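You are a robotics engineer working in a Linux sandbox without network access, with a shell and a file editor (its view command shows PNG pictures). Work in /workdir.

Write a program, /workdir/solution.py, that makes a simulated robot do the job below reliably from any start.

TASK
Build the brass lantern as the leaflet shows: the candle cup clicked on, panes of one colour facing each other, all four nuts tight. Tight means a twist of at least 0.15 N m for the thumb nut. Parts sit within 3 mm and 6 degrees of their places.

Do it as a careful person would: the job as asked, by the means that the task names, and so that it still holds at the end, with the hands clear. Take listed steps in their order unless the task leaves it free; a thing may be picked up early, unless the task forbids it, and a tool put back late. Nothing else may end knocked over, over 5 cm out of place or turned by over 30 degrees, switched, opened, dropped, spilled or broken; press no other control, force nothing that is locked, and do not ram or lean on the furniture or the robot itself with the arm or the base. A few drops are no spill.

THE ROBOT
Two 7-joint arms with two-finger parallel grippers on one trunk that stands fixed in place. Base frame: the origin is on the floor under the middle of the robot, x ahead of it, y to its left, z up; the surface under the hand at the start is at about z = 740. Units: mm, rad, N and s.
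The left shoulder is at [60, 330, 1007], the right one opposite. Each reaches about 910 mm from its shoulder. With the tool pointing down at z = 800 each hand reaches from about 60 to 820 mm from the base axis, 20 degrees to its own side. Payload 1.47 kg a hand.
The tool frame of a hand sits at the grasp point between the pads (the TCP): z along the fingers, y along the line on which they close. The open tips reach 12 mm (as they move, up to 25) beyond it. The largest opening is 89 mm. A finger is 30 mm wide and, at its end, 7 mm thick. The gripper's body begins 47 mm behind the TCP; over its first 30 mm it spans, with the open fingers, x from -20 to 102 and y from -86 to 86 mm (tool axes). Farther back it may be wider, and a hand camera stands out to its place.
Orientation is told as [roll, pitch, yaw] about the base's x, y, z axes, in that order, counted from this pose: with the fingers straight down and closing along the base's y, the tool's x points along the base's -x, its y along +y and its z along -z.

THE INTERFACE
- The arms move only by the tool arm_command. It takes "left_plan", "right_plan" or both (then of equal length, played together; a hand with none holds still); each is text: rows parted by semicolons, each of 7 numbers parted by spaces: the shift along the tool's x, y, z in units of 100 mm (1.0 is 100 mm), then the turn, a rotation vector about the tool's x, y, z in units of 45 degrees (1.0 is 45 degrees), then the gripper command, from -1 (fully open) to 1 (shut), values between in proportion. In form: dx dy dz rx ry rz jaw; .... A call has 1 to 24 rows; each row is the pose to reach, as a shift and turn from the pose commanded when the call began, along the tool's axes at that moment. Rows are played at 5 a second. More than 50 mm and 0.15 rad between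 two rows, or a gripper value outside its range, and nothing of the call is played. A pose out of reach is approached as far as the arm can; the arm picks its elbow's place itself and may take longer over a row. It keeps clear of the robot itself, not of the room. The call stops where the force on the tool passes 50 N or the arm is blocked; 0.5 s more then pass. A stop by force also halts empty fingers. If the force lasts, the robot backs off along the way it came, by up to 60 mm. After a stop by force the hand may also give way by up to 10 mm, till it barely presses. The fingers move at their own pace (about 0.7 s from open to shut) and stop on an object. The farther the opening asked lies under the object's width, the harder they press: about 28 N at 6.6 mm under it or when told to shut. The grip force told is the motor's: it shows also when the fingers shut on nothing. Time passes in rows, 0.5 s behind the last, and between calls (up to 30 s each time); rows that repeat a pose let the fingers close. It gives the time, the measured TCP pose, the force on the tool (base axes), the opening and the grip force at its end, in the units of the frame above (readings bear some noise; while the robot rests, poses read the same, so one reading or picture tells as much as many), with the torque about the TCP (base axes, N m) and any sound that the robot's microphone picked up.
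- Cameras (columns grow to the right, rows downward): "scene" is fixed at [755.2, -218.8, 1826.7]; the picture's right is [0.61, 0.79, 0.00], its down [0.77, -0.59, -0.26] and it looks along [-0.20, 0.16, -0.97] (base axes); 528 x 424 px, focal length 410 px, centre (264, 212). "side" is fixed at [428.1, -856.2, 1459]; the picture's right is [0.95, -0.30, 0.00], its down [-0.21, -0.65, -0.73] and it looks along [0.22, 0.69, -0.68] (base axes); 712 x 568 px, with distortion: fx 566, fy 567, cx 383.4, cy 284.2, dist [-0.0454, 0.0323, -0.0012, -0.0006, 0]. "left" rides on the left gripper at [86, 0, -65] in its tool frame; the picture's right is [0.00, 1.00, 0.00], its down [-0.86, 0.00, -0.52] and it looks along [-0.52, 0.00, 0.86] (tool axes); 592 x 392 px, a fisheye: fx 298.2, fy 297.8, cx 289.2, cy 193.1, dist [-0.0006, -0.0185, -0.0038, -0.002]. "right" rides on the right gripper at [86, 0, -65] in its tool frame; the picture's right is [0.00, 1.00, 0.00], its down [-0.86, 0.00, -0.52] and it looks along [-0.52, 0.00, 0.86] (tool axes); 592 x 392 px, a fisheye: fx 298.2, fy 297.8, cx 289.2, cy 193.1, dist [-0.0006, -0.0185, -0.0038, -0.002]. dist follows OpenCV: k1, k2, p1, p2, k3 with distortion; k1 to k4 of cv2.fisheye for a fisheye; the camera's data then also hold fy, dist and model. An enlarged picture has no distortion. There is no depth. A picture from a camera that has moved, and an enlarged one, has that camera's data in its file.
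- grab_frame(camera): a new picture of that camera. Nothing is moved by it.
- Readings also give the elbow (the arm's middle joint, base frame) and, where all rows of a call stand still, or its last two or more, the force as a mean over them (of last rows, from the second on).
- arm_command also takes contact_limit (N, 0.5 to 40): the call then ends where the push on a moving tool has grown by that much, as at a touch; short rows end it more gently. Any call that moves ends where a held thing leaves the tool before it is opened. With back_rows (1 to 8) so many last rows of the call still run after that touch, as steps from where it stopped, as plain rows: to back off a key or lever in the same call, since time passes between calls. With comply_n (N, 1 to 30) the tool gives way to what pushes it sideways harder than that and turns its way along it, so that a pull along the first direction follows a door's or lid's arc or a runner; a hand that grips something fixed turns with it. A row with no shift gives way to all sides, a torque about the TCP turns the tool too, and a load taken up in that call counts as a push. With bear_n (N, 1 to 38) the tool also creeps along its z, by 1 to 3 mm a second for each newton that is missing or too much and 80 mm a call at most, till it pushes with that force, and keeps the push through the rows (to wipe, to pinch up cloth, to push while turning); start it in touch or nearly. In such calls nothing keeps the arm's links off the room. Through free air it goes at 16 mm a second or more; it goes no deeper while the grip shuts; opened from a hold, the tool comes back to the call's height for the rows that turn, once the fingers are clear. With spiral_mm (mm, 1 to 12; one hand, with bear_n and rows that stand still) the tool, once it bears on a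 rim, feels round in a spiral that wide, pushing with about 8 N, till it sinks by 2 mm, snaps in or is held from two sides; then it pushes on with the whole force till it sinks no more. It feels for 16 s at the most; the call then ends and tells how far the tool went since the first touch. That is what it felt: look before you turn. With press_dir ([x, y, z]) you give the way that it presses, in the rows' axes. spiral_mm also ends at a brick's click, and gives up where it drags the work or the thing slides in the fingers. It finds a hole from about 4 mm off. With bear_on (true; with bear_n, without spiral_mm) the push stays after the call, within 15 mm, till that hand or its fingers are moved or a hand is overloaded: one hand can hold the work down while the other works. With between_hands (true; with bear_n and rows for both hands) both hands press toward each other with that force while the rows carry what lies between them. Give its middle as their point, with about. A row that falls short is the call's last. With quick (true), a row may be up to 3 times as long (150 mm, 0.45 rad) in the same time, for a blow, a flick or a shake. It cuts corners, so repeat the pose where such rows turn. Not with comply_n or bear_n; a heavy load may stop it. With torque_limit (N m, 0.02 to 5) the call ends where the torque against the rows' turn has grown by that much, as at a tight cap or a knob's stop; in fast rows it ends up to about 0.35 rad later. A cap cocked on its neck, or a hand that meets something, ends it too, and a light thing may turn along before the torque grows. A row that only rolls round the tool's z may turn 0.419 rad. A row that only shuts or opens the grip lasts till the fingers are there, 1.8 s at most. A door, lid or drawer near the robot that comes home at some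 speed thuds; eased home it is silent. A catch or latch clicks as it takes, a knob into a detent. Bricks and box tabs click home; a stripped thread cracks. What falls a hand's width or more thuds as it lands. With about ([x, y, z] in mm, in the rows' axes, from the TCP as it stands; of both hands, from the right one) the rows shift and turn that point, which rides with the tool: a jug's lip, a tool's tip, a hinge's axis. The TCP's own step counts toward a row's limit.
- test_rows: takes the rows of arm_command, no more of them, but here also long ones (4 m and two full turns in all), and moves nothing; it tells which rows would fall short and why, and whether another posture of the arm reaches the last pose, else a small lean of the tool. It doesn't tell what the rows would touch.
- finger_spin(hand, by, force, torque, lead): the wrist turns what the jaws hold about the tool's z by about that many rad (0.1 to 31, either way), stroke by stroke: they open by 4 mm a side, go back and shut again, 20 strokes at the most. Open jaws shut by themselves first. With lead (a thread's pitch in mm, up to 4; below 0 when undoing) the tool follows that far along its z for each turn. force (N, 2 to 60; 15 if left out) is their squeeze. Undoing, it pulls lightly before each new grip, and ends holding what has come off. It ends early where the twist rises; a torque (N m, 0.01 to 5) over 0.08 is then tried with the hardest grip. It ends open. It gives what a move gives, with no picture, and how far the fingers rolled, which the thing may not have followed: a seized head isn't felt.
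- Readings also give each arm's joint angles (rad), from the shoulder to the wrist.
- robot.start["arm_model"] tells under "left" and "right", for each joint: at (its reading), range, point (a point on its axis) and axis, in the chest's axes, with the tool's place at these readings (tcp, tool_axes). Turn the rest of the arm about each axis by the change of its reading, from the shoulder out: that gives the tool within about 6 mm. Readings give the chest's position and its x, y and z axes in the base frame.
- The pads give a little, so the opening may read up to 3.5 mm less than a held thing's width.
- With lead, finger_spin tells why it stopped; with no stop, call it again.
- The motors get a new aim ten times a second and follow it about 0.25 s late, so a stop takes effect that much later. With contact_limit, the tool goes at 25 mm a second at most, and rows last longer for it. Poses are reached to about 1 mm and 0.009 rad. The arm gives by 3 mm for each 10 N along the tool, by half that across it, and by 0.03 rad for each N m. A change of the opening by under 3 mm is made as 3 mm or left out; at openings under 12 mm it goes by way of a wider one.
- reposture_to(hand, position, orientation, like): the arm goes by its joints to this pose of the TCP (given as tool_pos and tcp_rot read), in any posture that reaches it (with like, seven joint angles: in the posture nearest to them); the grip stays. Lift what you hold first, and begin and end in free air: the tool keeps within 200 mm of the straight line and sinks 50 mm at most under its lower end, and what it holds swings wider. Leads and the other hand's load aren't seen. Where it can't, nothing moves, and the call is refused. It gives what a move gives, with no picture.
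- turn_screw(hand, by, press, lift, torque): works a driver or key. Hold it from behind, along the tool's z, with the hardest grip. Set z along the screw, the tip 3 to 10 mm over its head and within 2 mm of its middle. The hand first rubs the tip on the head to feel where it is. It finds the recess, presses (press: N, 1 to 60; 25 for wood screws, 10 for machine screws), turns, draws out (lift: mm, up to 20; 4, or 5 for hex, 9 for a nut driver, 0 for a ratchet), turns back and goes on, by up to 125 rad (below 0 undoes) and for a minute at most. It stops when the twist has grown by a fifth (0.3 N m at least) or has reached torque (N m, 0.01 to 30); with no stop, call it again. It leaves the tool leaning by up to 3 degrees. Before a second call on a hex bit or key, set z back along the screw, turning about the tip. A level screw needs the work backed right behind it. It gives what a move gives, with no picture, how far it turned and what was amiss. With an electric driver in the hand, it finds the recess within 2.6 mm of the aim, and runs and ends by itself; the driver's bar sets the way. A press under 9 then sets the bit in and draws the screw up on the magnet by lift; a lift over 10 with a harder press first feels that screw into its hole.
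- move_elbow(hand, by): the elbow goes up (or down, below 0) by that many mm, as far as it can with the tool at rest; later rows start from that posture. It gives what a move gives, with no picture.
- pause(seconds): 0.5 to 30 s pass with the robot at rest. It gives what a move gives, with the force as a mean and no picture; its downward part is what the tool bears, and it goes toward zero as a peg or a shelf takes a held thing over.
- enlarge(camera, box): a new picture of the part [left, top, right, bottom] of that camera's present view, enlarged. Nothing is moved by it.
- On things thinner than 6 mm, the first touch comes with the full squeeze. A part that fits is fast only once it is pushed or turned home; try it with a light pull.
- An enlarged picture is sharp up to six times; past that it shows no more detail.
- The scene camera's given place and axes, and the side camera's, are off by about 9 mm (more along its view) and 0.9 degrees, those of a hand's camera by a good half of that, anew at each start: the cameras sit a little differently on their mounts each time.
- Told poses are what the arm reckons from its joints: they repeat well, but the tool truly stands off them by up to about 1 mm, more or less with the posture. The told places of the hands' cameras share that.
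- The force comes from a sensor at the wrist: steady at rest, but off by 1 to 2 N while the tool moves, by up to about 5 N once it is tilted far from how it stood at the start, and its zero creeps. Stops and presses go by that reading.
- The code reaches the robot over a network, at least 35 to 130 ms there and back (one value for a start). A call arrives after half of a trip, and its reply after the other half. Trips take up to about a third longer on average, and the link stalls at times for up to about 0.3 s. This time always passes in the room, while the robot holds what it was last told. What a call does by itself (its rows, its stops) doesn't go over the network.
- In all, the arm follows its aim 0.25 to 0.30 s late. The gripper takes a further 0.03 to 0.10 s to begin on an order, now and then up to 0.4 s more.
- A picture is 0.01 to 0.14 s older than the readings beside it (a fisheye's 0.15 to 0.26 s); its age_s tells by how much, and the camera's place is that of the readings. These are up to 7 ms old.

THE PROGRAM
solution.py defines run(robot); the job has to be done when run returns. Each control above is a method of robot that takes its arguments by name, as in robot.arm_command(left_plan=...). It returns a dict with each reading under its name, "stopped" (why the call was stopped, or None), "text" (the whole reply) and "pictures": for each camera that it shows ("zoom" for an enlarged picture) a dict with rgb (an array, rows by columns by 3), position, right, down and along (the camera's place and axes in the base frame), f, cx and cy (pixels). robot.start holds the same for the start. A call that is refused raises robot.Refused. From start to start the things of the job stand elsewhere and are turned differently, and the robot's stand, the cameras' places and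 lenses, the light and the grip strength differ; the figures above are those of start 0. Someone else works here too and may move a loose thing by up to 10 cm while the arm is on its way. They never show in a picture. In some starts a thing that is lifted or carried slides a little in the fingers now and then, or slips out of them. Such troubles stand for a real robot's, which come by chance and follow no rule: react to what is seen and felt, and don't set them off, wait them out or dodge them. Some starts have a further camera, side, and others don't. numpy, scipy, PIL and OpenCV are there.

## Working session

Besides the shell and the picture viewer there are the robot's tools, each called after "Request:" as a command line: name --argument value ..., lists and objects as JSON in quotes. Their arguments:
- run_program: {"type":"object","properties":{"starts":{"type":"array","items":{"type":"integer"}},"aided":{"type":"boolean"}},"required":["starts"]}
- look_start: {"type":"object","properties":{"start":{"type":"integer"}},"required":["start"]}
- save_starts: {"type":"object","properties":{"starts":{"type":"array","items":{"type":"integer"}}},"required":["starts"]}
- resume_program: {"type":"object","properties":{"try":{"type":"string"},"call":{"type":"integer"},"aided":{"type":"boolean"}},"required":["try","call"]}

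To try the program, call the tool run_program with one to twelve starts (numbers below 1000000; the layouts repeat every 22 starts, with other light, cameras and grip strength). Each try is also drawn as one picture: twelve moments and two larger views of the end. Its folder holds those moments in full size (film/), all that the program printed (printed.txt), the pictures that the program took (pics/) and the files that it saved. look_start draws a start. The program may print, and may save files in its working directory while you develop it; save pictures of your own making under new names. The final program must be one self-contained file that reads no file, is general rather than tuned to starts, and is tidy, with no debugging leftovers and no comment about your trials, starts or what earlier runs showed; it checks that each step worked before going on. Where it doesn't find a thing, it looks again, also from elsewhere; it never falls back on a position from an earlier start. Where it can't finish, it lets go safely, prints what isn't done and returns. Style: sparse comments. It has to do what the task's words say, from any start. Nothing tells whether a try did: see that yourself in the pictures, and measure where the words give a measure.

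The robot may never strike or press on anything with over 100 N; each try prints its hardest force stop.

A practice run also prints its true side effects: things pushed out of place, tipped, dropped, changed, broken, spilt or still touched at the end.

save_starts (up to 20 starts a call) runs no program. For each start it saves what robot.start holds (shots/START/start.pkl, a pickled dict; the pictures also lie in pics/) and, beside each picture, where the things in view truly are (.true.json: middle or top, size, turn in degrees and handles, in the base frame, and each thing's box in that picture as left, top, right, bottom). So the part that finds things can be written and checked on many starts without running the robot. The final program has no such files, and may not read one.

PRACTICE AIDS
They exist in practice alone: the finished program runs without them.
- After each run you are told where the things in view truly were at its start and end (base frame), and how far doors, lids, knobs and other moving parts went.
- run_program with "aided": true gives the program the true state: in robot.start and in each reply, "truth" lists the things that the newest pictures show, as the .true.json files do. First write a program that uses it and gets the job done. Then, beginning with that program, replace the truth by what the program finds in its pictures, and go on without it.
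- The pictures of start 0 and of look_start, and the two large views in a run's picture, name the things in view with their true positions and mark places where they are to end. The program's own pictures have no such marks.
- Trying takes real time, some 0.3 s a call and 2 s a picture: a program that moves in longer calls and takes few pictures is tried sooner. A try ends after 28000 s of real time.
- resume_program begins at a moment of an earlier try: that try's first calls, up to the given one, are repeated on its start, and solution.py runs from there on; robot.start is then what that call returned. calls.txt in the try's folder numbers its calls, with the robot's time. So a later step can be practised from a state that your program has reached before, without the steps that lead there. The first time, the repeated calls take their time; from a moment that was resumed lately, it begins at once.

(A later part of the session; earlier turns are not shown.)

```bash
cd /workdir; cat dev/build.sh dev/dbg.py dev/trace.py dev/e5.py dev/e9.py dev/e10.py dev/fast.py dev/inject.py dev/lg.py dev/ed.py
```

```text
#!/bin/bash
cd /workdir; if [ -n "$1" ]; then cat src/*.py dev/dbg.py dev/trace.py dev/$1.py > solution.py; else cat src/*.py > solution.py; fi; python3 -m py_compile solution.py && wc -l solution.py

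# ---- development hooks
import pickle as _pk, time as _tm, json as _js
_LOG=open('log.txt','w',buffering=1); _T0=_tm.time()
def log(*a): print(*a,file=_LOG)
def r1(v,n=1): return np.round(np.asarray(v,float),n).tolist()
def pstr(T): return '%s R%s'%(r1(T[:3,3]),r1(rotvec(T)/DEG))
_call=Hand.call
NCALL=[0]
def _logged(self,control,**k):
    r=_call(self,control,**k); NCALL[0]+=1
    if control in('enlarge','grab_frame'):
        return r
    extra={a:b for a,b in k.items() if not a.endswith('_plan') and a!='hand'}
    n=k.get(self.name+'_plan','').count(';')+1
    tail=[l[:16] if 'as was asked' in l and k.get('contact_limit') else l[:400] for l in r['text'].split('\n') if not l.startswith(('time','left_','right_','chest','left joints','right joints','truth','stops so far'))]
    log('  #%d %.0fs/%.0f %s %s n%d %s -> %s F%s T%s op%s/%s q%s %s'%(NCALL[0],r.get('time',0),_tm.time()-_T0,self.name[0],control[:5],n,extra or '',r1(self.read('tool_pos')),r1(self.read('force')),r1(self.read('torque'),2),self.opening,self.read('gripper_force'),r1(self.read('joint angles')),tail or ''))
    return r
Hand.call=_logged
def draw(view,items,others=(),name=None):
    im=view.rgb[...,::-1].copy()
    for k,(shape,pose) in enumerate(items):
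        e=Edges(view,shape,pose,[o for o in others if o[0] is not shape],500)
        for u in e.pixels: cv2.circle(im,(int(u[0]*16),int(u[1]*16)),10,[(0,255,0),(255,0,255),(0,255,255)][k%3],-1,cv2.LINE_AA,4)
    if name: cv2.imwrite('d%03d_%s.jpg'%(NCALL[0],name),im,[1,92])
    return im
def truth(readings,name): return [t for t in readings['truth'] if t['name']==name]
def tpose(t): return shift(*t['centre'][:2],t['foot_top_z'][0])@turn(Z,t['yaw']*DEG)
_play=Hand.play
def _pl(self,poses,**k):
    r=_play(self,poses,**k); m=self.pose; g=poses[-1]
    _LOG.seek(_LOG.tell()-1); log(' e%s%s'%(r1(m[:3,3]-g[:3,3]),r1(rotvec(m@inv(g))/DEG,2))); return r
Hand.play=_pl

# ---- tracing
import traceback as _tb
_refine=Fit.refine
LASTFIT=[]
def _ref(self,*a,**k):
    r=_refine(self,*a,**k); LASTFIT.append(self); del LASTFIT[:-40]; return r
Fit.refine=_ref
_pic=Hand.picture
VIEWS=[]; PICLOG=open('views.txt','w',buffering=1)
def _p(self,*a,**k):
    v=_pic(self,*a,**k); v.n=NCALL[0]; VIEWS.append(v); del VIEWS[:-3]; print(NCALL[0],self.name,self.opening,file=PICLOG); return v
Hand.picture=_p
def _wrap(cls,name,after):
    f=getattr(cls,name)
    def g(self,*a,**k):
        t=_tm.time(); before=after(self,'pre',a,None)
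        try: r=f(self,*a,**k)
        except Mishap as e:
            log('  !!',name,e); after(self,'fail',a,before); raise
        after(self,'post',a,(before,r,_tm.time()-t)); return r
    setattr(cls,name,g)
def tnear(b,part):
    tt=[t for t in b.readings.get('truth',[]) if KIND.get(t['name'])==part.kind]
    if not tt: return ''
    t=min(tt,key=lambda t:norm(t['centre']-part.middle)); return 'truth d%s yaw %s tilt %s z%s'%(r1(part.middle-t['centre']),t['yaw'],t['tilt'],t['foot_top_z'])
KIND={'lantern foot':'foot','short candle':'candle','corner post':'post','pierced panel':'panel','orange pane':'pane','blue pane':'pane','domed roof':'roof','candle cup':'cup'}
def listing(b):
    for p in b.parts:
        if p.seat is None: log('    P',p.kind,p.colour,'propped'*p.propped,r1(p.middle),'%.2f'%p.score,'tilt %.0f'%(np.arccos(np.clip(p.pose[2,2],-1,1))/DEG),tnear(b,p))
    log('    missing',[(s.kind,s.colour,b.lacking(s.kind,s.colour)) for s in b.missing()])
def _sight(b,when,a,x):
    hand,part=a[:2]
    if when=='pre': return part.pose
    log('  sight',part.kind,pstr(part.pose),'scores',[round(float(f.score),2) for f in LASTFIT[-(4 if part.kind=='nut' else 1):]],tnear(b,part))
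    draw(VIEWS[-1],[(part.shape,part.pose)],[(p.shape,p.pose) for p in b.parts if p is not part],part.kind)
_wrap(Builder,'sight',_sight)
def _lant(b,when,a,x):
    if when=='pre': return b.foot.pose
    f=LASTFIT[-1]; loads=[(h.load.shape,h.load.pose) for h in b.hands if h.load]
    log('  lantern',pstr(f.pose),'score %.2f'%f.score,'step',r1(f.step[:3]),r1(f.step[3:]/DEG,2),tnear(b,b.foot))
    it=[(f.shape,f.pose)]
    if f.score<0.45:
      for k,v in enumerate(a[0]): draw(v,it,it+loads,'lantern%d'%k)
_wrap(Builder,'lantern_in',_lant)
def _load(b,when,a,x):
    views,hand=a
    if when=='pre': return hand.in_hand
    f=max(LASTFIT[-2:],key=lambda f:f.score+0.05*(f is LASTFIT[-2])); log('  load score',[round(float(f.score),2) for f in LASTFIT[-2:]],'step',r1(f.step[:3],2),r1(f.step[3:]/DEG,2),'doubt',r1(f.doubt[:3],2),r1(f.doubt[3:]/DEG,2))
    for k,v in enumerate(views): draw(v,[(f.shape,f.pose)],[],'load%d'%k)
_wrap(Builder,'sight_load',_load)
def _conf(b,when,a,x):
    hand,part,seat=a
    if when=='pre': return
    fs=[f for f in LASTFIT if f.shape is part.shape and f.views and f.views[-1] is VIEWS[-1]]
    if not fs: return
    f=max(fs,key=lambda f:f.score)
    log('  confirm',part.kind,[round(float(f.score),2) for f in fs[:8]],'best %.2f'%f.score,pstr(inv(b.foot.pose@seat)@f.pose),'n',[len(e.index) for e,_ in f.edges(500)],tnear(b,part))
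    for k,v in enumerate(f.views): draw(v,[(f.shape,f.pose)],f.others,'confirm%d'%k)
_wrap(Builder,'confirm',_conf)
def _res(name):
    def h(b,when,a,x):
        if when=='post': log('  %s ->'%name,x[1] if name!='take' else (x[1][0].name,pstr(x[1][0].in_hand)),'%.1fs'%x[2])
    return h
def _meas(b,when,a,x):
    if when!='post': return
    part=a[0].load; tt=b.readings.get('truth',[])
    f=[t for t in tt if KIND.get(t['name'])=='foot']; p=[t for t in tt if KIND.get(t['name'])==part.kind]
    if f and p:
        t=min(p,key=lambda t:norm(t['centre']-part.middle)); d=(part.middle-b.foot.middle)-(np.array(t['centre'])-f[0]['centre'])
        log('  RELERR',part.kind,r1(d@np.array([unit(a[0].pose[:3,0]*[1,1,0]),unit(a[0].pose[:3,1]*[1,1,0]),Z]).T),'tilt',t['tilt'],'est %.1f'%(np.arccos(min(part.pose[2,2],1))/DEG))
_wrap(Builder,'measure',_meas)
def _rack(b,when,a,x):
    if when=='pre': return
    f=LASTFIT[-1]; log('  rack score %.2f'%f.score,'step',r1(f.step[:3]),r1(f.step[3:]/DEG,2),'doubt',r1(f.doubt[:3],2))
_wrap(Builder,'sight_rack',_rack)
for _n in ('feel','take','screw_down','thread','lower','shove','set_aside'): _wrap(Builder,_n,_res(_n))
def _insp(b,when,a,x):
    if when=='pre': return [(p.kind,'p'*p.propped,round(float(p.score),2)) for p in a[0]]
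    if when=='post':
        log('  inspect',r1(a[0][0].middle,0),[(*w,round(float(p.score),2),'t%.0f'%(np.arccos(np.clip(p.pose[2,2],-1,1))/DEG)) for w,p in zip(x[0],a[0])],tnear(b,a[0][0]))
        p=max(a[0],key=lambda p:p.score); cv2.imwrite('d%03d_inspect.jpg'%NCALL[0],np.hstack([cv2.resize(draw(v,[(p.shape,p.pose)]),(400,400)) for v in VIEWS]))
_wrap(Builder,'inspect',_insp)
def _reg(b,when,a,x):
    if when=='pre': save(b,'reg%d'%NCALL[0],[v.n for v in a[0].views])
    else: log('  register',when,x and '%.1fs'%x[2]); listing(b)
_wrap(Builder,'register',_reg)
def _rec(b,when,a,x):
    if when=='pre':
        log('MISHAP',NCALL[0],'try',b.tries,a[0]); print('mishap',NCALL[0],'%.0fs'%b.readings.get('time',0),a[0]); MISHAP[:]=[a[0]]; save(b,'m%d'%NCALL[0])
MISHAP=[]
_wrap(Builder,'recover',_rec)
def _pers(b,when,a,x):
    if when=='pre': log('STEP',len(b.built),a[0].__name__,a[1:3]); save(b,'%s%d'%(a[0].__name__[:3],len(b.built)))
_wrap(Builder,'persist',_pers)
_plan=plan
def plan(hand,part,*a,**k):
    t=_tm.time(); r=_plan(hand,part,*a,**k)
    log('  plan',hand.name,part.kind,r1(part.middle),r and ('cost %.2f'%r[0],pstr(r[1].pose),r[1].opening,'pick',r1(hand.posture(part.pose@r[1].pose),2),r1((part.pose@r[1].pose)[:3,2],2),'place',r1(hand.posture(r[2]@r[1].pose),2),r1((r[2]@r[1].pose)[:3,2],2)),'%.1fs'%(_tm.time()-t)); return r
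def _enc(b,v):
    if isinstance(v,Part): return ('PART',b.parts.index(v) if v in b.parts else None)
    if isinstance(v,Grasp): return ('GRASP',tuple(v))
    return v
def _dec(b,v):
    if isinstance(v,tuple) and len(v)==2 and isinstance(v[0],str):
        if v[0]=='PART': return None if v[1] is None else b.parts[v[1]]
        if v[0]=='GRASP': return Grasp(*v[1])
    return v
def save(b,tag,extra=None):
    st={'parts':[{k:v for k,v in p.__dict__.items() if k!='shape'} for p in b.parts],'n':NCALL[0],'extra':extra,'truth':b.readings.get('truth'),
        'readings':{k:v for k,v in b.readings.items() if k!='pictures'},'mishap':MISHAP and (str(MISHAP[0]),_enc(b,MISHAP[0].part)),
        'more':{k:_enc(b,v) for k,v in b.__dict__.items() if k not in('parts','hands','readings','robot','refuted') and not callable(v)},
        'hands':[{k:_enc(b,v) for k,v in h.__dict__.items() if k not in('robot','readings')} for h in b.hands]}
    for h in st['hands']: h['camera']=dict(h['camera'],rgb=h['camera']['rgb'].shape)
    _pk.dump(st,open('st_%s.pkl'%tag,'wb')); log('=== saved',tag,'call',NCALL[0],'time',b.readings.get('time'),'real %.0f'%(_tm.time()-_T0),'cpu %.0f rss %d'%(_tm.process_time(),__import__('resource').getrusage(0).ru_maxrss/1024))
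def restore(robot,f):
    st=_pk.load(open('/workdir/runs/'+f,'rb')); b=Builder.__new__(Builder); b.robot=robot; b.readings=dict(st['readings']); b.parts=[]
    if robot: b.readings.update(robot.start)
    b.refuted=[]
    for d in st['parts']: p=Part(d['kind'],d['colour']); p.__dict__.update({k:v for k,v in d.items() if k!='home'}); b.parts.append(p)
    b.hands=[]
    for d in st['hands']:
        if 'lens' in d: d['camera']=d.pop('lens'); d['lenses']=[LENS]
        h=Hand.__new__(Hand); h.drift=1.0; h.tare=0.0; h.__dict__.update({k:_dec(b,v) for k,v in d.items()}); h.robot=robot; h.readings=b.readings; b.hands.append(h)
        h.camera=dict(h.camera,rgb=np.zeros(h.camera['rgb'],np.uint8))
    NCALL[0]=st['n']; b.__dict__.update({k:_dec(b,v) for k,v in st['more'].items()})
    global ST; ST=st
    for p,d in zip(b.parts,st['parts']):
        if 'propped' not in d: p.propped=False
        if 'fast' not in d: p.fast=p.seat is not None
    if st['mishap']: MISHAP[:]=[Mishap(st['mishap'][0],_dec(b,st['mishap'][1]))]
    return b
_run=run
def run(robot):
    try: _run(robot)
    except Exception as e:
        log(_tb.format_exc()); print(_tb.format_exc()[-500:])
exec(open('/workdir/dev/fast.py').read())
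exec(open('/workdir/dev/inject.py').read())
import os
RNG=np.random.default_rng(int(os.getcwd().split('start')[-1])+1000)
CHANCE=dict(cup=.6,candle=.6,post=.3,panel=.35,pane=.35,roof=.6,nut=.35)
_pi=Builder.put_in; SEEN=set()
def _pd(self,part,seats):
    key=len(self.undone)
    if key not in SEEN:
        SEEN.add(key)
        if RNG.random()<CHANCE[part.kind]: DROP[0]=int(RNG.integers(1,18)); log('DROP planned',part.kind,DROP[0])
    try: return _pi(self,part,seats)
    finally: DROP[0]=None
Builder.put_in=_pd
_ms=Builder.measure
def _m2(self,hand): DROP[0]=None; return _ms(self,hand)
Builder.measure=_m2
_w=Builder.recover
def _quiet(self,m):
    import io,contextlib
    with contextlib.redirect_stdout(io.StringIO()): return _w(self,m)
Builder.recover=_quiet
_ps=Builder.persist
def _p2(self,*a):
    k=self.undone and self.undone[0].kind
    try: return _ps(self,*a)
    finally:
        if self.tries: print(k,'tries',self.tries,'call',NCALL[0],end='; ')
Builder.persist=_p2
_run=run
def run(robot):
    try: _run(robot)
    except Exception as e:
        log(_tb.format_exc()); print(_tb.format_exc()[-500:])
def run(robot):
    try:
        b=Builder(robot); b.take_stock(); b.choose_site(); h=b.hands[0]
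        for n,(kind,side) in enumerate((('panel',1),('panel',-1),('pane',1))):
            part=sorted([p for p in b.loose(kind) if b.slot_of(p) is not None],key=lambda p:p.middle[0])[1]; home=b.slot_of(part)
            hand,_=b.take(part,lambda:b.easiest(part,[home],(28,)))
            b.lift(hand); x=b.loose('rack')[0].pose[:3,0]*side
            T=frame(x*(16 if kind=='panel' else 33)+2*Z)@home; T=frame(T[:3,3],rot(np.cross(Z,x)*0.3)@T[:3,:3])
            hand.move(shift(z=30)@T@hand.grasp.pose); b.feel(hand,T@hand.grasp.pose); hand.load=None; hand.grip(16); b.withdraw(hand)
            m=Mishap('test',part); b.tries=1; b.recover(m)
            for k in range(2):
                part=[p for p in b.loose(kind) if b.slot_of(p) is None][0]; log('>> before',r1(part.middle),tnear(b,part))
                try: b.shove(part)
                except Mishap as m:
                    log('>>',m); b.recover(m)
                if n: break
            part=[p for p in b.loose(kind) if b.slot_of(p) is None][0]; log('>> after',r1(part.middle),tnear(b,part))
            def back():
                for _ in range(4):
                    p=b.carrier.load if b.carrier else ([p for p in b.loose(kind) if b.slot_of(p) is None or p.pose[2,2]**2<0.5] or [None])[0]
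                    if not p: return
                    try: b.set_aside(p,b.hands)
                    except NoWay: b.shove(p)
            b.persist(back); log('>> back')
        b.stand_clear()
    except Exception as e:
        log(_tb.format_exc()); print(_tb.format_exc()[-500:])

def _quick(self,hand,seat):
    hand.load.fake=True; hand.load,hand.width=None,hand.grasp.opening; return True
Builder.screw_down=_quick
_home=Part.home.fget
Part.home=property(lambda s:(s.seat is not None and getattr(s,'fake',False)) or _home(s))

# ---- injected drops (development only)
_rows=Hand.rows
DROP=[None]
def _rw(self,poses):
    r=_rows(self,poses)
    if DROP[0] is not None and self.load:
        rows=r[self.name+'_plan'].split(';'); k=DROP[0]
        if k<len(rows):
            j=np.clip(1-2*(self.grasp.width+14)/WIDEST,-1,1)
            rows=rows[:k+4]; rows+=rows[-1:]*(k+4-len(rows)); n=len(rows)
            poses[:]=[poses[min(i,len(poses)-1)] for i in range(n)]
            rows=[' '.join(x.split()[:6]+['%.5f'%j]) if i>=k else x for i,x in enumerate(rows)]
            r={self.name+'_plan':';'.join(rows)}; DROP[0]=None; self.dropped=True
        else: DROP[0]-=len(rows)
    return r
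Hand.rows=_rw
_play2=Hand.play
def _pl2(self,poses,**k):
    poses=list(poses); self.dropped=False; r=_play2(self,poses,**k)
    if self.dropped:
        log('  INJECTED drop of',self.load.kind,r1(self.pose[:3,3])); self.grip(0); return 'the held thing left the tool'
    return r
Hand.play=_pl2
import sys,re
run,a,b=sys.argv[1],int(sys.argv[2]),int(sys.argv[3]); kind=sys.argv[4]; full=len(sys.argv)>5
n=0
for l in open(f'/workdir/runs/{run}/log.txt'):
    m=re.match(r'  #(\d+)',l)
    if m: n=int(m[1])
    if not a<=n<=b: continue
    l=l.rstrip().replace(', ',',')
    if m:
        if full: print(re.sub(r' q\[.*?\]| T\[.*?\]| e\[.*$','',l)[:200])
    elif l.startswith('    P'):
        if f'P {kind} ' in l and (full or 'prop' in l or not re.search(r'tilt [0-4] ',l)): print(l[:150])
    elif re.match(r'MISHAP|  INJ|  sight|  confirm|  take|  set_aside|  shove',l) or (full and not l.startswith(('===','  plan'))): print(l[:175])
def sub(p,*pairs):
    p='/workdir/'+p; s=open(p).read()
    for a,b in pairs:
        assert s.count(a)==1,(p,a,s.count(a))
        s=s.replace(a,b)
    open(p,'w').write(s)
def between(p,a,b,new):
    p='/workdir/'+p; s=open(p).read(); i=s.index(a); j=s.index(b,i) if b else len(s)
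    open(p,'w').write(s[:i]+new+s[j:])
```

```bash
cd /workdir; ls runs; cat dev/off.py; diff <(cat src_v020/g_plan.py) src/g_plan.py; grep -n "def shove" -A22 src_v020/h_job.py; cat dev/e7.py dev/e6.py
```

```text
002_start1
003_start1
004_start1
005_start1
006_start0
006_start12
006_start14
006_start17
006_start2
006_start6
007_start0
007_start1
007_start6
008_start0
008_start1
008_start3
008_start6
009_start0
009_start1
009_start2
009_start6
010_start6
011_start6
012_start6
013_start0
013_start2
013_start3
013_start4
014_start10
014_start11
014_start2
014_start4
014_start5
014_start7
014_start8
014_start9
015_start7
016_start11
016_start12
016_start2
016_start4
016_start5
016_start7
016_start8
016_start9
017_start7
018_start0
018_start1
018_start10
018_start11
018_start3
018_start4
018_start5
018_start6
018_start8
018_start9
019_start22
019_start23
019_start24
019_start25
019_start26
019_start35
019_start36
019_start39
020_start44
020_start45
020_start46
020_start47
020_start48
020_start49
020_start50
020_start51
021_start52
021_start53
021_start54
022_start45
022_start53
import glob,os,time,pickle,sys
src=''.join(open(f).read() for f in sorted(glob.glob('/workdir/src/*.py')))
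os.chdir('/workdir/v')
exec(compile(src,'/workdir/v/all.py','exec')); open('/workdir/v/all.py','w').write(src)
exec(open('/workdir/dev/dbg0.py').read())
KIND={'lantern foot':'foot','short candle':'candle','corner post':'post','pierced panel':'panel','orange pane':'pane','blue pane':'pane','domed roof':'roof','candle cup':'cup'}
def load(run):
    pics,tr=pickle.load(open(f'/workdir/runs/{run}/survey.pkl','rb'))
    T={}
    for t in tr: T[(t['name'],*t['centre'])]=t
    f=f'/workdir/runs/{run}/mount.pkl'
    if not os.path.exists(f):
        m={}
        for h in pics:
            t0=time.time(); m[h]=calibrate([View(p,np.eye(4)) for p in pics[h]]); print(run,h,pstr(m[h]),round(time.time()-t0,1),'s')
        pickle.dump(m,open(f,'wb'))
    m=pickle.load(open(f,'rb'))
    return {h:[View(p,m[h]) for p in pics[h]] for h in pics},list(T.values())
RUNS=[os.path.basename(os.path.dirname(f)) for f in sorted(glob.glob('/workdir/runs/*/survey.pkl'))]
def rect(v,F,ra,rb,res,grid=10):
    A,B=np.meshgrid(np.arange(ra[0],ra[1],res),np.arange(rb[1],rb[0],-res))
    u=v.project(apply(F,np.dstack([A,B,0*A]))).astype(np.float32)
    im=cv2.remap(v.rgb[...,::-1].copy(),u[...,0],u[...,1],cv2.INTER_CUBIC); o=im.copy()
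    for x in np.arange(np.ceil(ra[0]/grid)*grid,ra[1],grid):
        c=int(round((x-ra[0])/res)); cv2.line(o,(c,0),(c,9999),(0,255,0))
        if round(x/grid)%2==0:
            for q in(im,o): cv2.putText(q,'%g'%x,(c+1,10),0,.35,(255,255,255))
    for y in np.arange(np.ceil(rb[0]/grid)*grid,rb[1],grid):
        c=int(round((rb[1]-y)/res)); cv2.line(o,(0,c),(9999,c),(0,255,0))
        if round(y/grid)%2==0:
            for q in(im,o): cv2.putText(q,'%g'%y,(1,c-1),0,.35,(255,255,255))
    return cv2.addWeighted(im,.8,o,.2,0)
def tile(ims,cols,out):
    H=max(i.shape[0] for i in ims);W=max(i.shape[1] for i in ims)
    o=np.zeros((H*((len(ims)+cols-1)//cols),W*cols,3),np.uint8)
    for k,i in enumerate(ims): o[k//cols*H:k//cols*H+i.shape[0],k%cols*W:k%cols*W+i.shape[1]]=i
    cv2.imwrite(out,o)
import json
class Stub: pass
_tr=open('/workdir/dev/trace.py').read(); import pickle as _pk; NCALL=[0]; MISHAP=[]
exec(_tr[_tr.index('def _enc'):])
def state(run,tag): return restore(None,f'{run}/st_{tag}.pkl')
def picfile(run,n):
    fs=[f for f in sorted(glob.glob(f'/workdir/runs/{run}/pics/*.png'),key=lambda f:int(f.split('/')[-1].split('_')[0])) if '/000_' not in f]
    rows=[l.split() for l in open(f'/workdir/runs/{run}/views.txt')]
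    return {int(r[0]):(f,r[1],float(r[2])) for r,f in zip(rows[::-1],fs[::-1])}[n]
def pic(run,n,b):
    f,name,opening=picfile(run,n); d=json.load(open(f[:-3]+'json')); d['rgb']=cv2.imread(f)[...,::-1].copy()
    for k in('position','right','down','along','dist'):
        if k in d: d[k]=np.array(d[k])
    hand=b.hands[name=='right']; v=View(d,hand.lens,hand.mount,opening,hand.table); v.n=n
    return v
def draw2(view,items,size=None,others=()):
    im=view.rgb[...,::-1].copy()
    for k,(shape,pose) in enumerate(items):
        for u in Edges(view,shape,pose,others,500).pixels: cv2.circle(im,(int(u[0]*16),int(u[1]*16)),10,[(0,255,0),(255,0,255)][k%2],-1,cv2.LINE_AA,4)
    return cv2.resize(im,(size,size*im.shape[0]//im.shape[1]),interpolation=cv2.INTER_AREA) if size else im
41,42c41,43
<             if abs(pitch) >= 30 or not aside or hold.cost:
<                 turned = arounds @ turn(Y, pitch * DEG) @ shift(aside, 0, reach - tip_depth(hold.width))
---
>             turned = arounds @ turn(Y, pitch * DEG) @ shift(aside, 0, reach - tip_depth(hold.width))
>             fits = gripper_shape(round(hold.width + 2)).distance(apply(inv(turned[0]), SHAPES[kind].points)).min() > 0
>             if fits and (abs(pitch) >= 30 or not aside or hold.cost):
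141,142c142,146
<     """The level pushes (hand, first pose, step, strain) for which the shut fingers and the part have room."""
<     others, fingers = [other for other in parts if other is not part], gripper_shape(0)
---
>     """The level strokes (hand, first pose, step, strain) for which the shut fingers and the part have room.
> 
>     The fingertips push the part from behind; a sheet they draw along by its face, and it trails round the rack's holders."""
>     others, fingers, sheet = [other for other in parts if other is not part], gripper_shape(0), part.kind in SHEETS
>     obstacles = [other for other in others if not (sheet and other.kind in TRAYS)]
144,145c148,150
<     snug = min(clearance(part.shape, shift(z=1) @ part.pose, others), 1) - 1.5
<     for angle in heading(part.pose[:3, 0 if part.kind in SHEETS else 2]) + np.arange(0, 360, 22.5) * DEG:
---
>     snug = min(clearance(part.shape, shift(z=1) @ part.pose, obstacles), 1) - 1.5
>     axis = next((other.pose[:3, 0] for other in others if sheet and other.kind == "rack"), part.pose[:3, 2])
>     for angle in heading(axis) + np.arange(0, 360, 22.5) * DEG:
147c152
<         steps = list(takewhile(lambda step: clearance(part.shape, frame(step + Z) @ part.pose, others) > snug,
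---
>         steps = list(takewhile(lambda step: clearance(part.shape, frame(step + Z) @ part.pose, obstacles) > snug,
151,154c156,162
<         height = part.middle[2] + lane[lane @ way < rear + 4, 2].min()
<         for hand, quarter, lean, depth in product(hands, range(4), (0, 25), (-3, 1)) if steps else ():
<             tips = part.middle + (rear - (21, 14)[quarter % 2]) * way
<             first = tool_pose(tips, angle + quarter * np.pi / 2, lean * DEG * np.cross(Z, rot(Z * hand.bearing(frame(tips))) @ -X))
---
>         for hand, quarter, lean, option in product(hands, range(4), (0, 25), range(2)) if steps else ():
>             if sheet:
>                 tips = part.middle + 1.5 * Z + part.pose[:3, 0] * np.sign(part.pose[:3, 0] @ way) * (22, 0)[option]
>             else:
>                 tips = part.middle + (rear - (21, 14)[quarter % 2]) * way
>                 tips[2] = max(tips[2] + lane[lane @ way < rear + 4, 2].min() + (-3, 1)[option], TABLE - 1)
>             first = tool_pose(tips, angle + quarter * np.pi / 2, lean * DEG * np.cross(rot(Z * hand.bearing(frame(tips))) @ X, Z))
156,157c164,165
<             first = shift(z=max(height + depth, TABLE - 1) - apply(first, fingers.corners)[:, 2].min()) @ first
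<             if np.isfinite(hand.strain(first)) and clearance(fingers, shift(z=2.5) @ first, parts) > 2.5:
---
>             first = shift(z=tips[2] - apply(first, fingers.corners)[:, 2].min()) @ first
>             if np.isfinite(hand.strain(first)) and clearance(fingers, shift(z=2.5) @ first, others if sheet else parts) > 2.5:
159c167
<                     yield hand, first, step, hand.strain(first) + hand.strain(frame(step) @ first) + 0.2 * depth
---
>                     yield hand, first, step, hand.strain(first) + hand.strain(frame(step) @ first) + 0.8 * option
550:    def shove(self, part):
551-        """Pushes a part that the fingers can't get round towards the open."""
552-        costs, tree = self.discomfort(part, self.hands)[0], cKDTree(self.places[:, :2])
553-        options = []
554-        for hand, first, step, strain in pushes(self.hands, part, self.parts):
555-            place = tree.query((part.middle + step)[:2])[1]
556-            if self.margins[place] > 45:
557-                options.append((strain + costs[place] / 40 + 0.3 * self.tries * RANDOM.random(), hand, first, step))
558-        if not options:
559-            raise Mishap(f"the {part.kind} can't be gripped or pushed", part)
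560-        _, hand, first, step = min(options, key=lambda option: option[0])
561-        hand.width = 0
562-        self.travel(hand, shift(z=40) @ first)
563-        if self.feel(hand, first, (0, 15), 3) < 6:
564-            hand.move(frame(step + 6 * unit(step) + 0.3 * Z) @ hand.aim, stride=8, contact_limit=8)
565-        self.withdraw(hand)
566-        raise Mishap(f"the {part.kind} had to be pushed free", part)
567-
568-    def nudge(self, hand):
569-        """A small level shift, another one after each miss."""
570-        return hand.aim[:3, :2] @ NUDGES[self.misses % len(NUDGES)] * [1, 1, 0]
571-
572-    # ------------------------------------------------------------ building
def run(robot):
    try:
        b=restore(robot,'016_start7/st_m80.pkl'); h=b.hands[1]; part=h.load
        h.move(shift(z=15)@h.aim,still=2); A=h.aim
        for d in (0,.3,.6,.9,1.2,1.5,1.2,.9,.6,0):
            h.play([shift(d,0,0)@A]*2); p0=h.pose[:3,3]
            v=h.picture(b.foot.corners[b.foot.corners[:,2]<TABLE+40],12); T=Builder.lantern_in(b,[v])
            log('>> cmd',d,'read',r1(p0-A[:3,3],2),'after',r1(h.pose[:3,3]-A[:3,3],2),'cam',r1(v.tool[:3,3]-A[:3,3],2),'seen',r1(apply(inv(T),v.tool[:3,3])@b.foot.pose[:3,:3].T+b.foot.pose[:3,3]-A[:3,3],2))
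        C=shift(566.2-A[0,3],-5.2-A[1,3],0)@A
        for d in ((0,0),(.7,0),(1.4,0),(2.2,0),(3.2,0),(-1.4,0),(-2.2,0),(0,1.4),(0,-1.4),(0,2.4)):
            h.move(shift(*d,-6)@C,still=2); f0=h.read('force'); t0=h.read('torque')
            s=b.sink(h,840,(10,),12); log('>> d',d,'short',r1(s),r1(h.pose[:3,3]),'F',r1(h.read('force')-f0))
            if s>2:
                h.play([shift(z=-3)@h.aim]*3); log('>>    pressed',r1(h.pose[:3,3]),'F',r1(h.read('force')-f0),'T',r1(h.read('torque')-t0,2))
                h.play([shift(z=-3)@h.aim]*3); log('>>    pressed',r1(h.pose[:3,3]),'F',r1(h.read('force')-f0),'T',r1(h.read('torque')-t0,2))
            h.move(shift(z=858-h.aim[2,3])@h.aim,stride=8,still=2)
        v=h.picture(b.foot.corners); log('>>',b.readings['truth'][:3])
    except Exception as e:
        log(_tb.format_exc()); print(_tb.format_exc()[-500:])
exec(open('/workdir/dev/fast.py').read())
_run=run
def run(robot):
    try: _run(robot)
    except Exception as e:
        log(_tb.format_exc()); print(_tb.format_exc()[-500:])
```

```bash
cd /workdir; python3 dev/lg.py 022_start53 480 640 panel f | cut -c1-190 | head -150
```

```text
  #480 1390s/1418 l arm_c n4  -> [654.3,136.5,819.3] F[0.8,1.1,1.0] op0.0/22.5 
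  !! shove the panel had to be pushed free
>> the panel had to be pushed free
MISHAP 480 try 1 the panel had to be pushed free
  #481 1390s/1419 l arm_c n1  -> [654.3,136.5,819.3] F[1.0,1.0,0.9] op18.9/0.1 
  #482 1392s/1419 l arm_c n3  -> [654.1,136.7,824.3] F[1.1,0.9,0.6] op18.9/0.1 
  #483 1395s/1422 l arm_c n14  -> [645.3,141.3,873.9] F[1.6,1.4,0.4] op88.8/0.2 
  #484 1399s/1424 l arm_c n14  -> [636.5,144.8,910.9] F[1.3,0.8,1.0] op88.8/0.0 
  #486 1403s/1428 l arm_c n19  -> [657.0,171.4,914.7] F[1.4,1.0,0.6] op88.8/0.1 
  #488 1408s/1432 l arm_c n20  -> [659.6,181.0,913.8] F[1.1,1.3,1.2] op88.8/0.0 
  #490 1412s/1436 l arm_c n19  -> [654.9,214.9,910.5] F[0.8,1.4,1.5] op88.8/0.1 
  lantern [735.9,-8.6,739.6] R[-0.2,0.1,83.3] score 0.59 step [-0.2,-0.0,0.0] [-0.11,0.18,0.01] truth d[-0.2,0.7,-0.4] yaw 173.0 tilt 0 z[740.0,892.0]
  #492 1425s/1452 l arm_c n20  -> [655.3,172.1,911.4] F[0.7,0.8,1.0] op88.8/0.1 
  #493 1430s/1454 l arm_c n20  -> [655.9,133.8,912.3] F[1.1,1.0,0.8] op88.8/0.1 
  #495 1435s/1458 l arm_c n21  -> [647.5,160.1,914.5] F[1.3,1.4,1.0] op88.8/0.2 
  #497 1440s/1461 l arm_c n21  -> [668.5,177.9,912.7] F[1.1,1.1,1.6] op88.8/0.1 
  inspect [654.0,158.0,754.0] [('panel','',0.9,0.64,'t90'),('panel','p',0.85,0.61,'t91'),('panel','p',0.85,0.6,'t91'),('panel','p',0.85,0.61,'t90'),('panel','p',0.85,0.6,'t89'
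  register post 27.0s
    P panel brass  [548.8,172.1,767.0] 0.53 tilt 1 truth d[-0.2,0.1,0.0] yaw -87.0 tilt 0 z[749.0,785.0]
    P panel brass  [746.3,183.1,767.1] 0.49 tilt 1 truth d[-0.7,-0.9,0.1] yaw -87.0 tilt 0 z[749.0,785.0]
    P panel brass  [679.6,179.8,767.5] 0.54 tilt 4 truth d[27.6,-1.2,16.5] yaw -87.0 tilt 90 z[749.0,752.0]
    P panel brass  [653.9,158.2,754.4] 0.64 tilt 90 truth d[-0.1,-0.8,0.4] yaw -85.0 tilt 90 z[752.0,755.0]
    missing []
>> after [653.9,158.2,754.4] truth d[-0.1,-0.8,0.4] yaw -85.0 tilt 90 z[752.0,755.0]
STEP 0 back ()
  !! take no grasp suits the panel
  !! set_aside no grasp suits the panel
  #499 1449s/1472 l arm_c n20  -> [655.5,136.5,819.7] F[1.3,1.2,1.3] op0.0/22.7 
  #500 1452s/1474 l arm_c n9 {'contact_limit': 3} -> [656.3,136.2,779.5] F[1.5,0.9,1.7] op0.0/22.2 ['stopped in row 9']
  feel -> 5.631967877192837 2.1s
  #501 1458s/1480 l arm_c n24 {'bear_n': 6,'comply_n': 12} -> [650.7,118.8,777.9] F[2.2,2.5,5.5] op0.0/22.4 
  #502 1459s/1481 l arm_c n4  -> [649.2,117.4,802.8] F[1.3,1.1,0.9] op0.0/23.6 
  !! shove the panel had to be pushed free
MISHAP 502 try 1 the panel had to be pushed free
  #503 1460s/1481 l arm_c n1  -> [649.2,117.4,802.8] F[1.3,1.2,1.1] op18.9/0.1 
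  #504 1461s/1482 l arm_c n3  -> [648.9,117.5,807.8] F[1.1,1.2,0.9] op18.9/0.0 
  #505 1466s/1485 l arm_c n24  -> [638.0,124.4,910.6] F[1.4,0.9,1.1] op88.8/0.0 
  #507 1471s/1489 l arm_c n19  -> [659.9,150.8,914.5] F[1.3,1.4,0.9] op88.8/0.1 
  #509 1476s/1493 l arm_c n20  -> [663.1,161.4,914.0] F[1.4,1.4,1.5] op88.8/0.0 
  #511 1480s/1497 l arm_c n19  -> [658.0,195.1,910.9] F[1.3,1.5,1.3] op88.8/0.0 
  lantern [736.0,-8.6,739.9] R[-0.2,0.0,83.4] score 0.60 step [-0.1,-0.1,0.2] [-0.1,0.11,0.1] truth d[-0.2,0.6,-0.4] yaw 173.0 tilt 0 z[740.0,892.0]
  #513 1494s/1513 l arm_c n20  -> [652.5,152.3,912.0] F[1.5,1.0,0.9] op88.8/0.1 
  #514 1499s/1516 l arm_c n20  -> [648.7,115.6,912.9] F[1.1,0.8,0.6] op88.8/0.1 
  #516 1504s/1520 l arm_c n21  -> [641.2,141.7,914.6] F[1.2,1.3,1.0] op88.8/0.1 
  #518 1508s/1523 l arm_c n21  -> [662.2,159.5,912.9] F[1.2,1.1,1.6] op88.8/0.1 
  inspect [647.0,140.0,754.0] [('panel','p',0.84,0.61,'t90'),('panel','p',0.84,0.61,'t90'),('panel','p',0.84,0.61,'t90'),('panel','p',0.84,0.61,'t90'),('panel','p',0.84,0.61,'
  register post 28.3s
    P panel brass  [548.7,172.3,766.8] 0.55 tilt 0 truth d[-0.3,0.3,-0.2] yaw -87.0 tilt 0 z[749.0,785.0]
    P panel brass  [746.4,183.0,767.2] 0.49 tilt 0 truth d[-0.6,-1.0,0.2] yaw -87.0 tilt 0 z[749.0,785.0]
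    P panel brass  [679.7,179.9,767.6] 0.53 tilt 4 truth d[27.7,-0.1,16.6] yaw -87.0 tilt 90 z[749.0,752.0]
    P panel brass propped [647.3,139.7,753.8] 0.61 tilt 90 truth d[-0.7,-0.3,-0.2] yaw -86.0 tilt 90 z[752.0,755.0]
    missing []
  #520 1515s/1530 l arm_c n17  -> [655.3,125.9,869.8] F[1.4,1.3,1.8] op52.1/0.0 
  #521 1519s/1532 l arm_c n16  -> [650.4,102.1,834.1] F[1.4,1.0,1.4] op52.1/0.1 
  sight panel [629.2,139.3,753.5] R[-70.7,66.2,-66.5] scores [0.75] truth d[-0.8,0.5,-0.4] yaw -86.0 tilt 90 z[752.0,755.0]
  #523 1520s/1534 l arm_c n2  -> [648.6,103.2,819.5] F[1.3,1.2,1.4] op52.1/0.0 
  #524 1522s/1536 l arm_c n8 {'contact_limit': 4} -> [649.6,103.5,779.1] F[1.2,1.3,1.2] op52.1/0.0 
  feel -> -0.2566790305693026 1.5s
  #525 1524s/1537 l arm_c n4 {'contact_limit': 3} -> [649.4,103.0,771.3] F[1.4,1.1,1.8] op52.1/0.4 ['stopped in row 4']
  feel -> 0.8985048137623648 1.2s
  #526 1525s/1538 l arm_c n2  -> [649.3,103.1,773.3] F[1.5,1.3,1.1] op52.1/0.0 
  #527 1526s/1539 l arm_c n1  -> [649.4,102.8,773.5] F[1.8,1.2,1.6] op35.9/27.6 
  take -> ('left','[-37.4,17.7,20.0] R[90.3,0.0,-0.1]') 12.6s
  #528 1528s/1540 l arm_c n4  -> [649.2,103.4,808.2] F[1.1,0.8,0.4] op35.9/27.7 
  #529 1532s/1544 l arm_c n19  -> [648.2,444.0,788.8] F[1.4,1.4,0.5] op35.9/27.3 
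  load score [0.83,0.83] step [-1.35,0.06,0.76] [-0.22,-0.02,0.12] doubt [0.36,0.1,0.36] [0.23,0.17,0.13]
  #531 1533s/1546 l arm_c n2  -> [649.8,443.4,781.4] F[1.3,0.9,0.3] op35.9/27.9 
  #532 1535s/1548 l arm_c n9 {'contact_limit': 4} -> [649.9,442.9,764.5] F[1.2,1.1,1.5] op35.9/28.1 ['stopped in row 8']
  feel -> 6.604395152874824 2.0s
  #533 1536s/1549 l arm_c n1  -> [649.9,442.9,764.5] F[1.2,1.2,1.2] op52.1/0.1 
  #534 1538s/1550 l arm_c n4  -> [649.3,443.1,805.4] F[1.4,0.8,1.1] op52.1/0.1 
  set_aside -> None 23.6s
  #535 1540s/1552 l arm_c n6  -> [608.5,477.2,825.3] F[1.1,1.0,1.1] op52.1/0.1 
  sight panel [609.3,453.7,742.2] R[-86.5,31.6,-32.0] scores [0.81] truth d[-1.0,0.4,0.1] yaw -41.0 tilt 90 z[740.0,743.0]
  #537 1541s/1554 l arm_c n2  -> [609.6,477.6,807.4] F[1.2,0.9,1.0] op52.1/0.1 
  #538 1544s/1556 l arm_c n8 {'contact_limit': 4} -> [609.7,477.8,768.0] F[1.3,0.7,1.3] op52.1/0.1 
  feel -> 0.18888884461112798 2.0s
  #539 1545s/1557 l arm_c n4 {'contact_limit': 3} -> [609.9,477.8,762.7] F[1.2,0.7,1.6] op52.1/0.1 ['stopped in row 4']
  feel -> 3.842039703261952 0.8s
  #540 1546s/1557 l arm_c n2  -> [609.9,477.5,765.0] F[1.4,0.9,1.5] op52.1/0.0 
  #541 1547s/1558 l arm_c n1  -> [610.2,478.3,767.5] F[1.0,1.5,5.9] op0.0/22.2 
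  #542 1549s/1560 l arm_c n1  -> [610.4,478.2,767.2] F[1.4,0.9,1.2] op51.7/0.1 
  #543 1550s/1561 l arm_c n3  -> [610.0,477.7,822.5] F[1.3,1.2,0.9] op51.7/0.0 
  !! take the fingers missed the panel
  !! set_aside the fingers missed the panel
MISHAP 543 try 2 the fingers missed the panel
  #544 1553s/1562 l arm_c n14  -> [623.8,430.5,910.7] F[1.3,1.1,1.1] op88.8/0.0 
  #546 1558s/1567 l arm_c n19  -> [628.9,464.3,914.3] F[1.8,1.2,1.0] op88.8/0.0 
  #548 1562s/1571 l arm_c n20  -> [627.4,474.2,914.2] F[1.3,1.3,1.9] op88.8/0.1 
  #550 1567s/1575 l arm_c n19  -> [606.1,501.6,910.8] F[1.2,0.4,1.6] op88.8/0.0 
  #552 1575s/1585 l arm_c n20  -> [626.2,476.8,911.5] F[1.4,1.0,1.1] op88.8/0.0 
  #553 1580s/1588 l arm_c n19  -> [643.3,456.9,912.7] F[1.4,0.9,1.2] op88.8/0.0 
  #555 1585s/1592 l arm_c n21  -> [623.2,475.3,914.6] F[1.2,1.2,1.5] op88.8/0.1 
  #557 1590s/1596 l arm_c n21  -> [631.7,500.3,912.7] F[1.4,1.0,1.6] op88.8/0.1 
  inspect [629.0,476.0,741.0] [('panel','p',0.87,0.79,'t90'),('panel','p',0.87,0.79,'t90'),('panel','p',0.87,0.79,'t90'),('panel','p',0.86,0.79,'t90'),('panel','p',0.86,0.79,'
  register post 21.4s
    P panel brass  [548.7,172.3,766.8] 0.55 tilt 0 truth d[-0.3,0.3,-0.2] yaw -87.0 tilt 0 z[749.0,785.0]
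    P panel brass  [746.4,183.0,767.2] 0.49 tilt 0 truth d[-0.6,-1.0,0.2] yaw -87.0 tilt 0 z[749.0,785.0]
    P panel brass  [681.9,179.1,766.9] 0.47 tilt 5 truth d[29.9,-0.9,15.9] yaw -87.0 tilt 90 z[749.0,752.0]
    P panel brass propped [628.9,476.3,740.8] 0.79 tilt 90 truth d[-0.1,-0.7,-1.2] yaw -44.0 tilt 90 z[740.0,743.0]
    missing []
  #559 1594s/1601 l arm_c n16  -> [624.3,491.9,863.0] F[1.3,0.6,1.8] op51.7/0.0 
  #560 1598s/1604 l arm_c n15  -> [619.0,487.2,821.9] F[1.3,1.0,1.4] op51.7/0.1 
  sight panel [641.4,489.6,741.3] R[84.4,-34.4,-34.7] scores [0.87] truth d[-0.1,-0.3,-0.5] yaw -44.0 tilt 90 z[740.0,743.0]
  #562 1599s/1606 l arm_c n2  -> [618.9,487.6,806.9] F[1.2,0.8,1.6] op51.7/0.0 
  #563 1602s/1608 l arm_c n8 {'contact_limit': 4} -> [618.5,487.3,766.7] F[1.2,0.5,1.4] op51.7/0.1 
  feel -> -0.6305783768234436 2.1s
  #564 1603s/1609 l arm_c n4 {'contact_limit': 3} -> [618.8,487.3,762.9] F[1.0,0.6,2.3] op51.7/0.1 ['stopped in row 4']
  feel -> 4.523561573030182 1.3s
  #565 1604s/1610 l arm_c n2  -> [618.5,487.4,765.0] F[1.2,0.6,1.2] op51.7/0.0 
  #566 1606s/1611 l arm_c n1  -> [619.6,487.9,767.3] F[1.6,1.5,5.8] op0.0/22.0 
  #567 1607s/1612 l arm_c n1  -> [619.5,487.4,767.1] F[1.3,0.9,1.3] op51.7/0.1 
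  #568 1608s/1613 l arm_c n3  -> [618.7,487.9,822.4] F[1.2,1.1,1.4] op51.7/0.2 
  !! take the fingers missed the panel
  !! set_aside the fingers missed the panel
MISHAP 568 try 3 the fingers missed the panel
  #569 1612s/1616 l arm_c n13  -> [632.0,439.6,910.5] F[1.1,1.0,1.2] op88.8/0.2 
  #571 1616s/1620 l arm_c n19  -> [637.6,474.0,913.9] F[1.5,1.2,1.3] op88.8/0.2 
  #573 1621s/1624 l arm_c n20  -> [634.8,483.9,914.3] F[1.2,1.4,1.9] op88.8/0.0 
  #575 1625s/1629 l arm_c n19  -> [613.7,510.5,910.2] F[1.1,0.8,1.4] op88.8/0.0 
  #577 1634s/1639 l arm_c n20  -> [635.7,486.5,911.3] F[1.5,0.8,1.2] op88.8/0.0 
  #578 1638s/1642 l arm_c n19  -> [653.3,466.7,913.1] F[1.2,0.7,1.1] op88.8/0.0 
  #580 1643s/1646 l arm_c n21  -> [633.7,484.9,914.1] F[1.3,0.8,1.5] op88.8/0.0 
  #582 1648s/1651 l arm_c n21  -> [641.6,510.2,912.4] F[0.7,1.0,1.6] op88.8/0.0 
  inspect [640.0,487.0,742.0] [('panel','',0.95,0.8,'t89'),('panel','p',0.85,0.76,'t91'),('panel','p',0.85,0.76,'t91'),('panel','p',0.85,0.76,'t89'),('panel','p',0.85,0.76,'t9
  register post 22.9s
    P panel brass  [548.7,172.3,766.8] 0.55 tilt 0 truth d[-0.3,0.3,-0.2] yaw -87.0 tilt 0 z[749.0,785.0]
    P panel brass  [746.4,183.0,767.2] 0.49 tilt 0 truth d[-0.6,-1.0,0.2] yaw -87.0 tilt 0 z[749.0,785.0]
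    P panel brass  [681.9,179.1,766.9] 0.47 tilt 5 truth d[29.9,-0.9,15.9] yaw -87.0 tilt 90 z[749.0,752.0]
    P panel brass  [639.5,486.7,742.1] 0.80 tilt 89 truth d[-0.5,-0.3,0.1] yaw -45.0 tilt 90 z[740.0,743.0]
    missing []
  #584 1653s/1658 l arm_c n16  -> [646.5,490.6,863.4] F[1.1,0.9,1.5] op51.7/0.1 
  #585 1657s/1660 l arm_c n15  -> [649.4,476.1,822.9] F[1.1,0.7,1.3] op51.7/0.1 
  sight panel [652.1,499.8,741.7] R[-42.1,-101.4,100.6] scores [0.87] truth d[-0.6,0.1,-0.4] yaw -45.0 tilt 90 z[740.0,743.0]
  #587 1658s/1662 l arm_c n2  -> [649.8,476.4,807.3] F[1.0,0.6,1.3] op51.7/0.1 
  #588 1660s/1665 l arm_c n8 {'contact_limit': 4} -> [649.4,476.7,767.0] F[1.0,0.7,1.3] op51.7/0.0 
  feel -> -0.46005313340729304 2.4s
  #589 1662s/1666 l arm_c n4 {'contact_limit': 3} -> [649.3,476.5,762.7] F[1.3,0.6,1.9] op51.7/0.3 ['stopped in row 4']
  feel -> 4.194005633989493 1.2s
  #590 1663s/1667 l arm_c n2  -> [649.7,476.5,764.8] F[1.2,0.9,1.2] op51.7/0.1 
  #591 1664s/1668 l arm_c n1  -> [650.1,477.0,767.5] F[0.3,1.2,6.4] op0.0/21.4 
  #592 1665s/1669 l arm_c n1  -> [650.1,477.2,767.4] F[0.9,0.8,1.1] op52.1/0.1 
  #593 1667s/1670 l arm_c n3  -> [649.8,476.1,822.5] F[1.0,0.8,1.3] op52.1/0.0 
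  !! take the fingers missed the panel
  !! set_aside the fingers missed the panel
MISHAP 593 try 4 the fingers missed the panel
  #594 1670s/1673 l arm_c n13  -> [642.6,450.0,911.2] F[1.1,0.8,1.0] op88.8/0.1 
  #596 1674s/1679 l arm_c n19  -> [647.2,484.9,914.1] F[1.3,1.0,0.9] op88.8/0.1 
  #598 1679s/1683 l arm_c n20  -> [644.8,493.9,914.1] F[1.5,1.0,1.7] op88.8/0.1 
  #600 1683s/1687 l arm_c n19  -> [623.1,521.2,910.7] F[0.9,0.8,1.6] op88.8/0.1 
```

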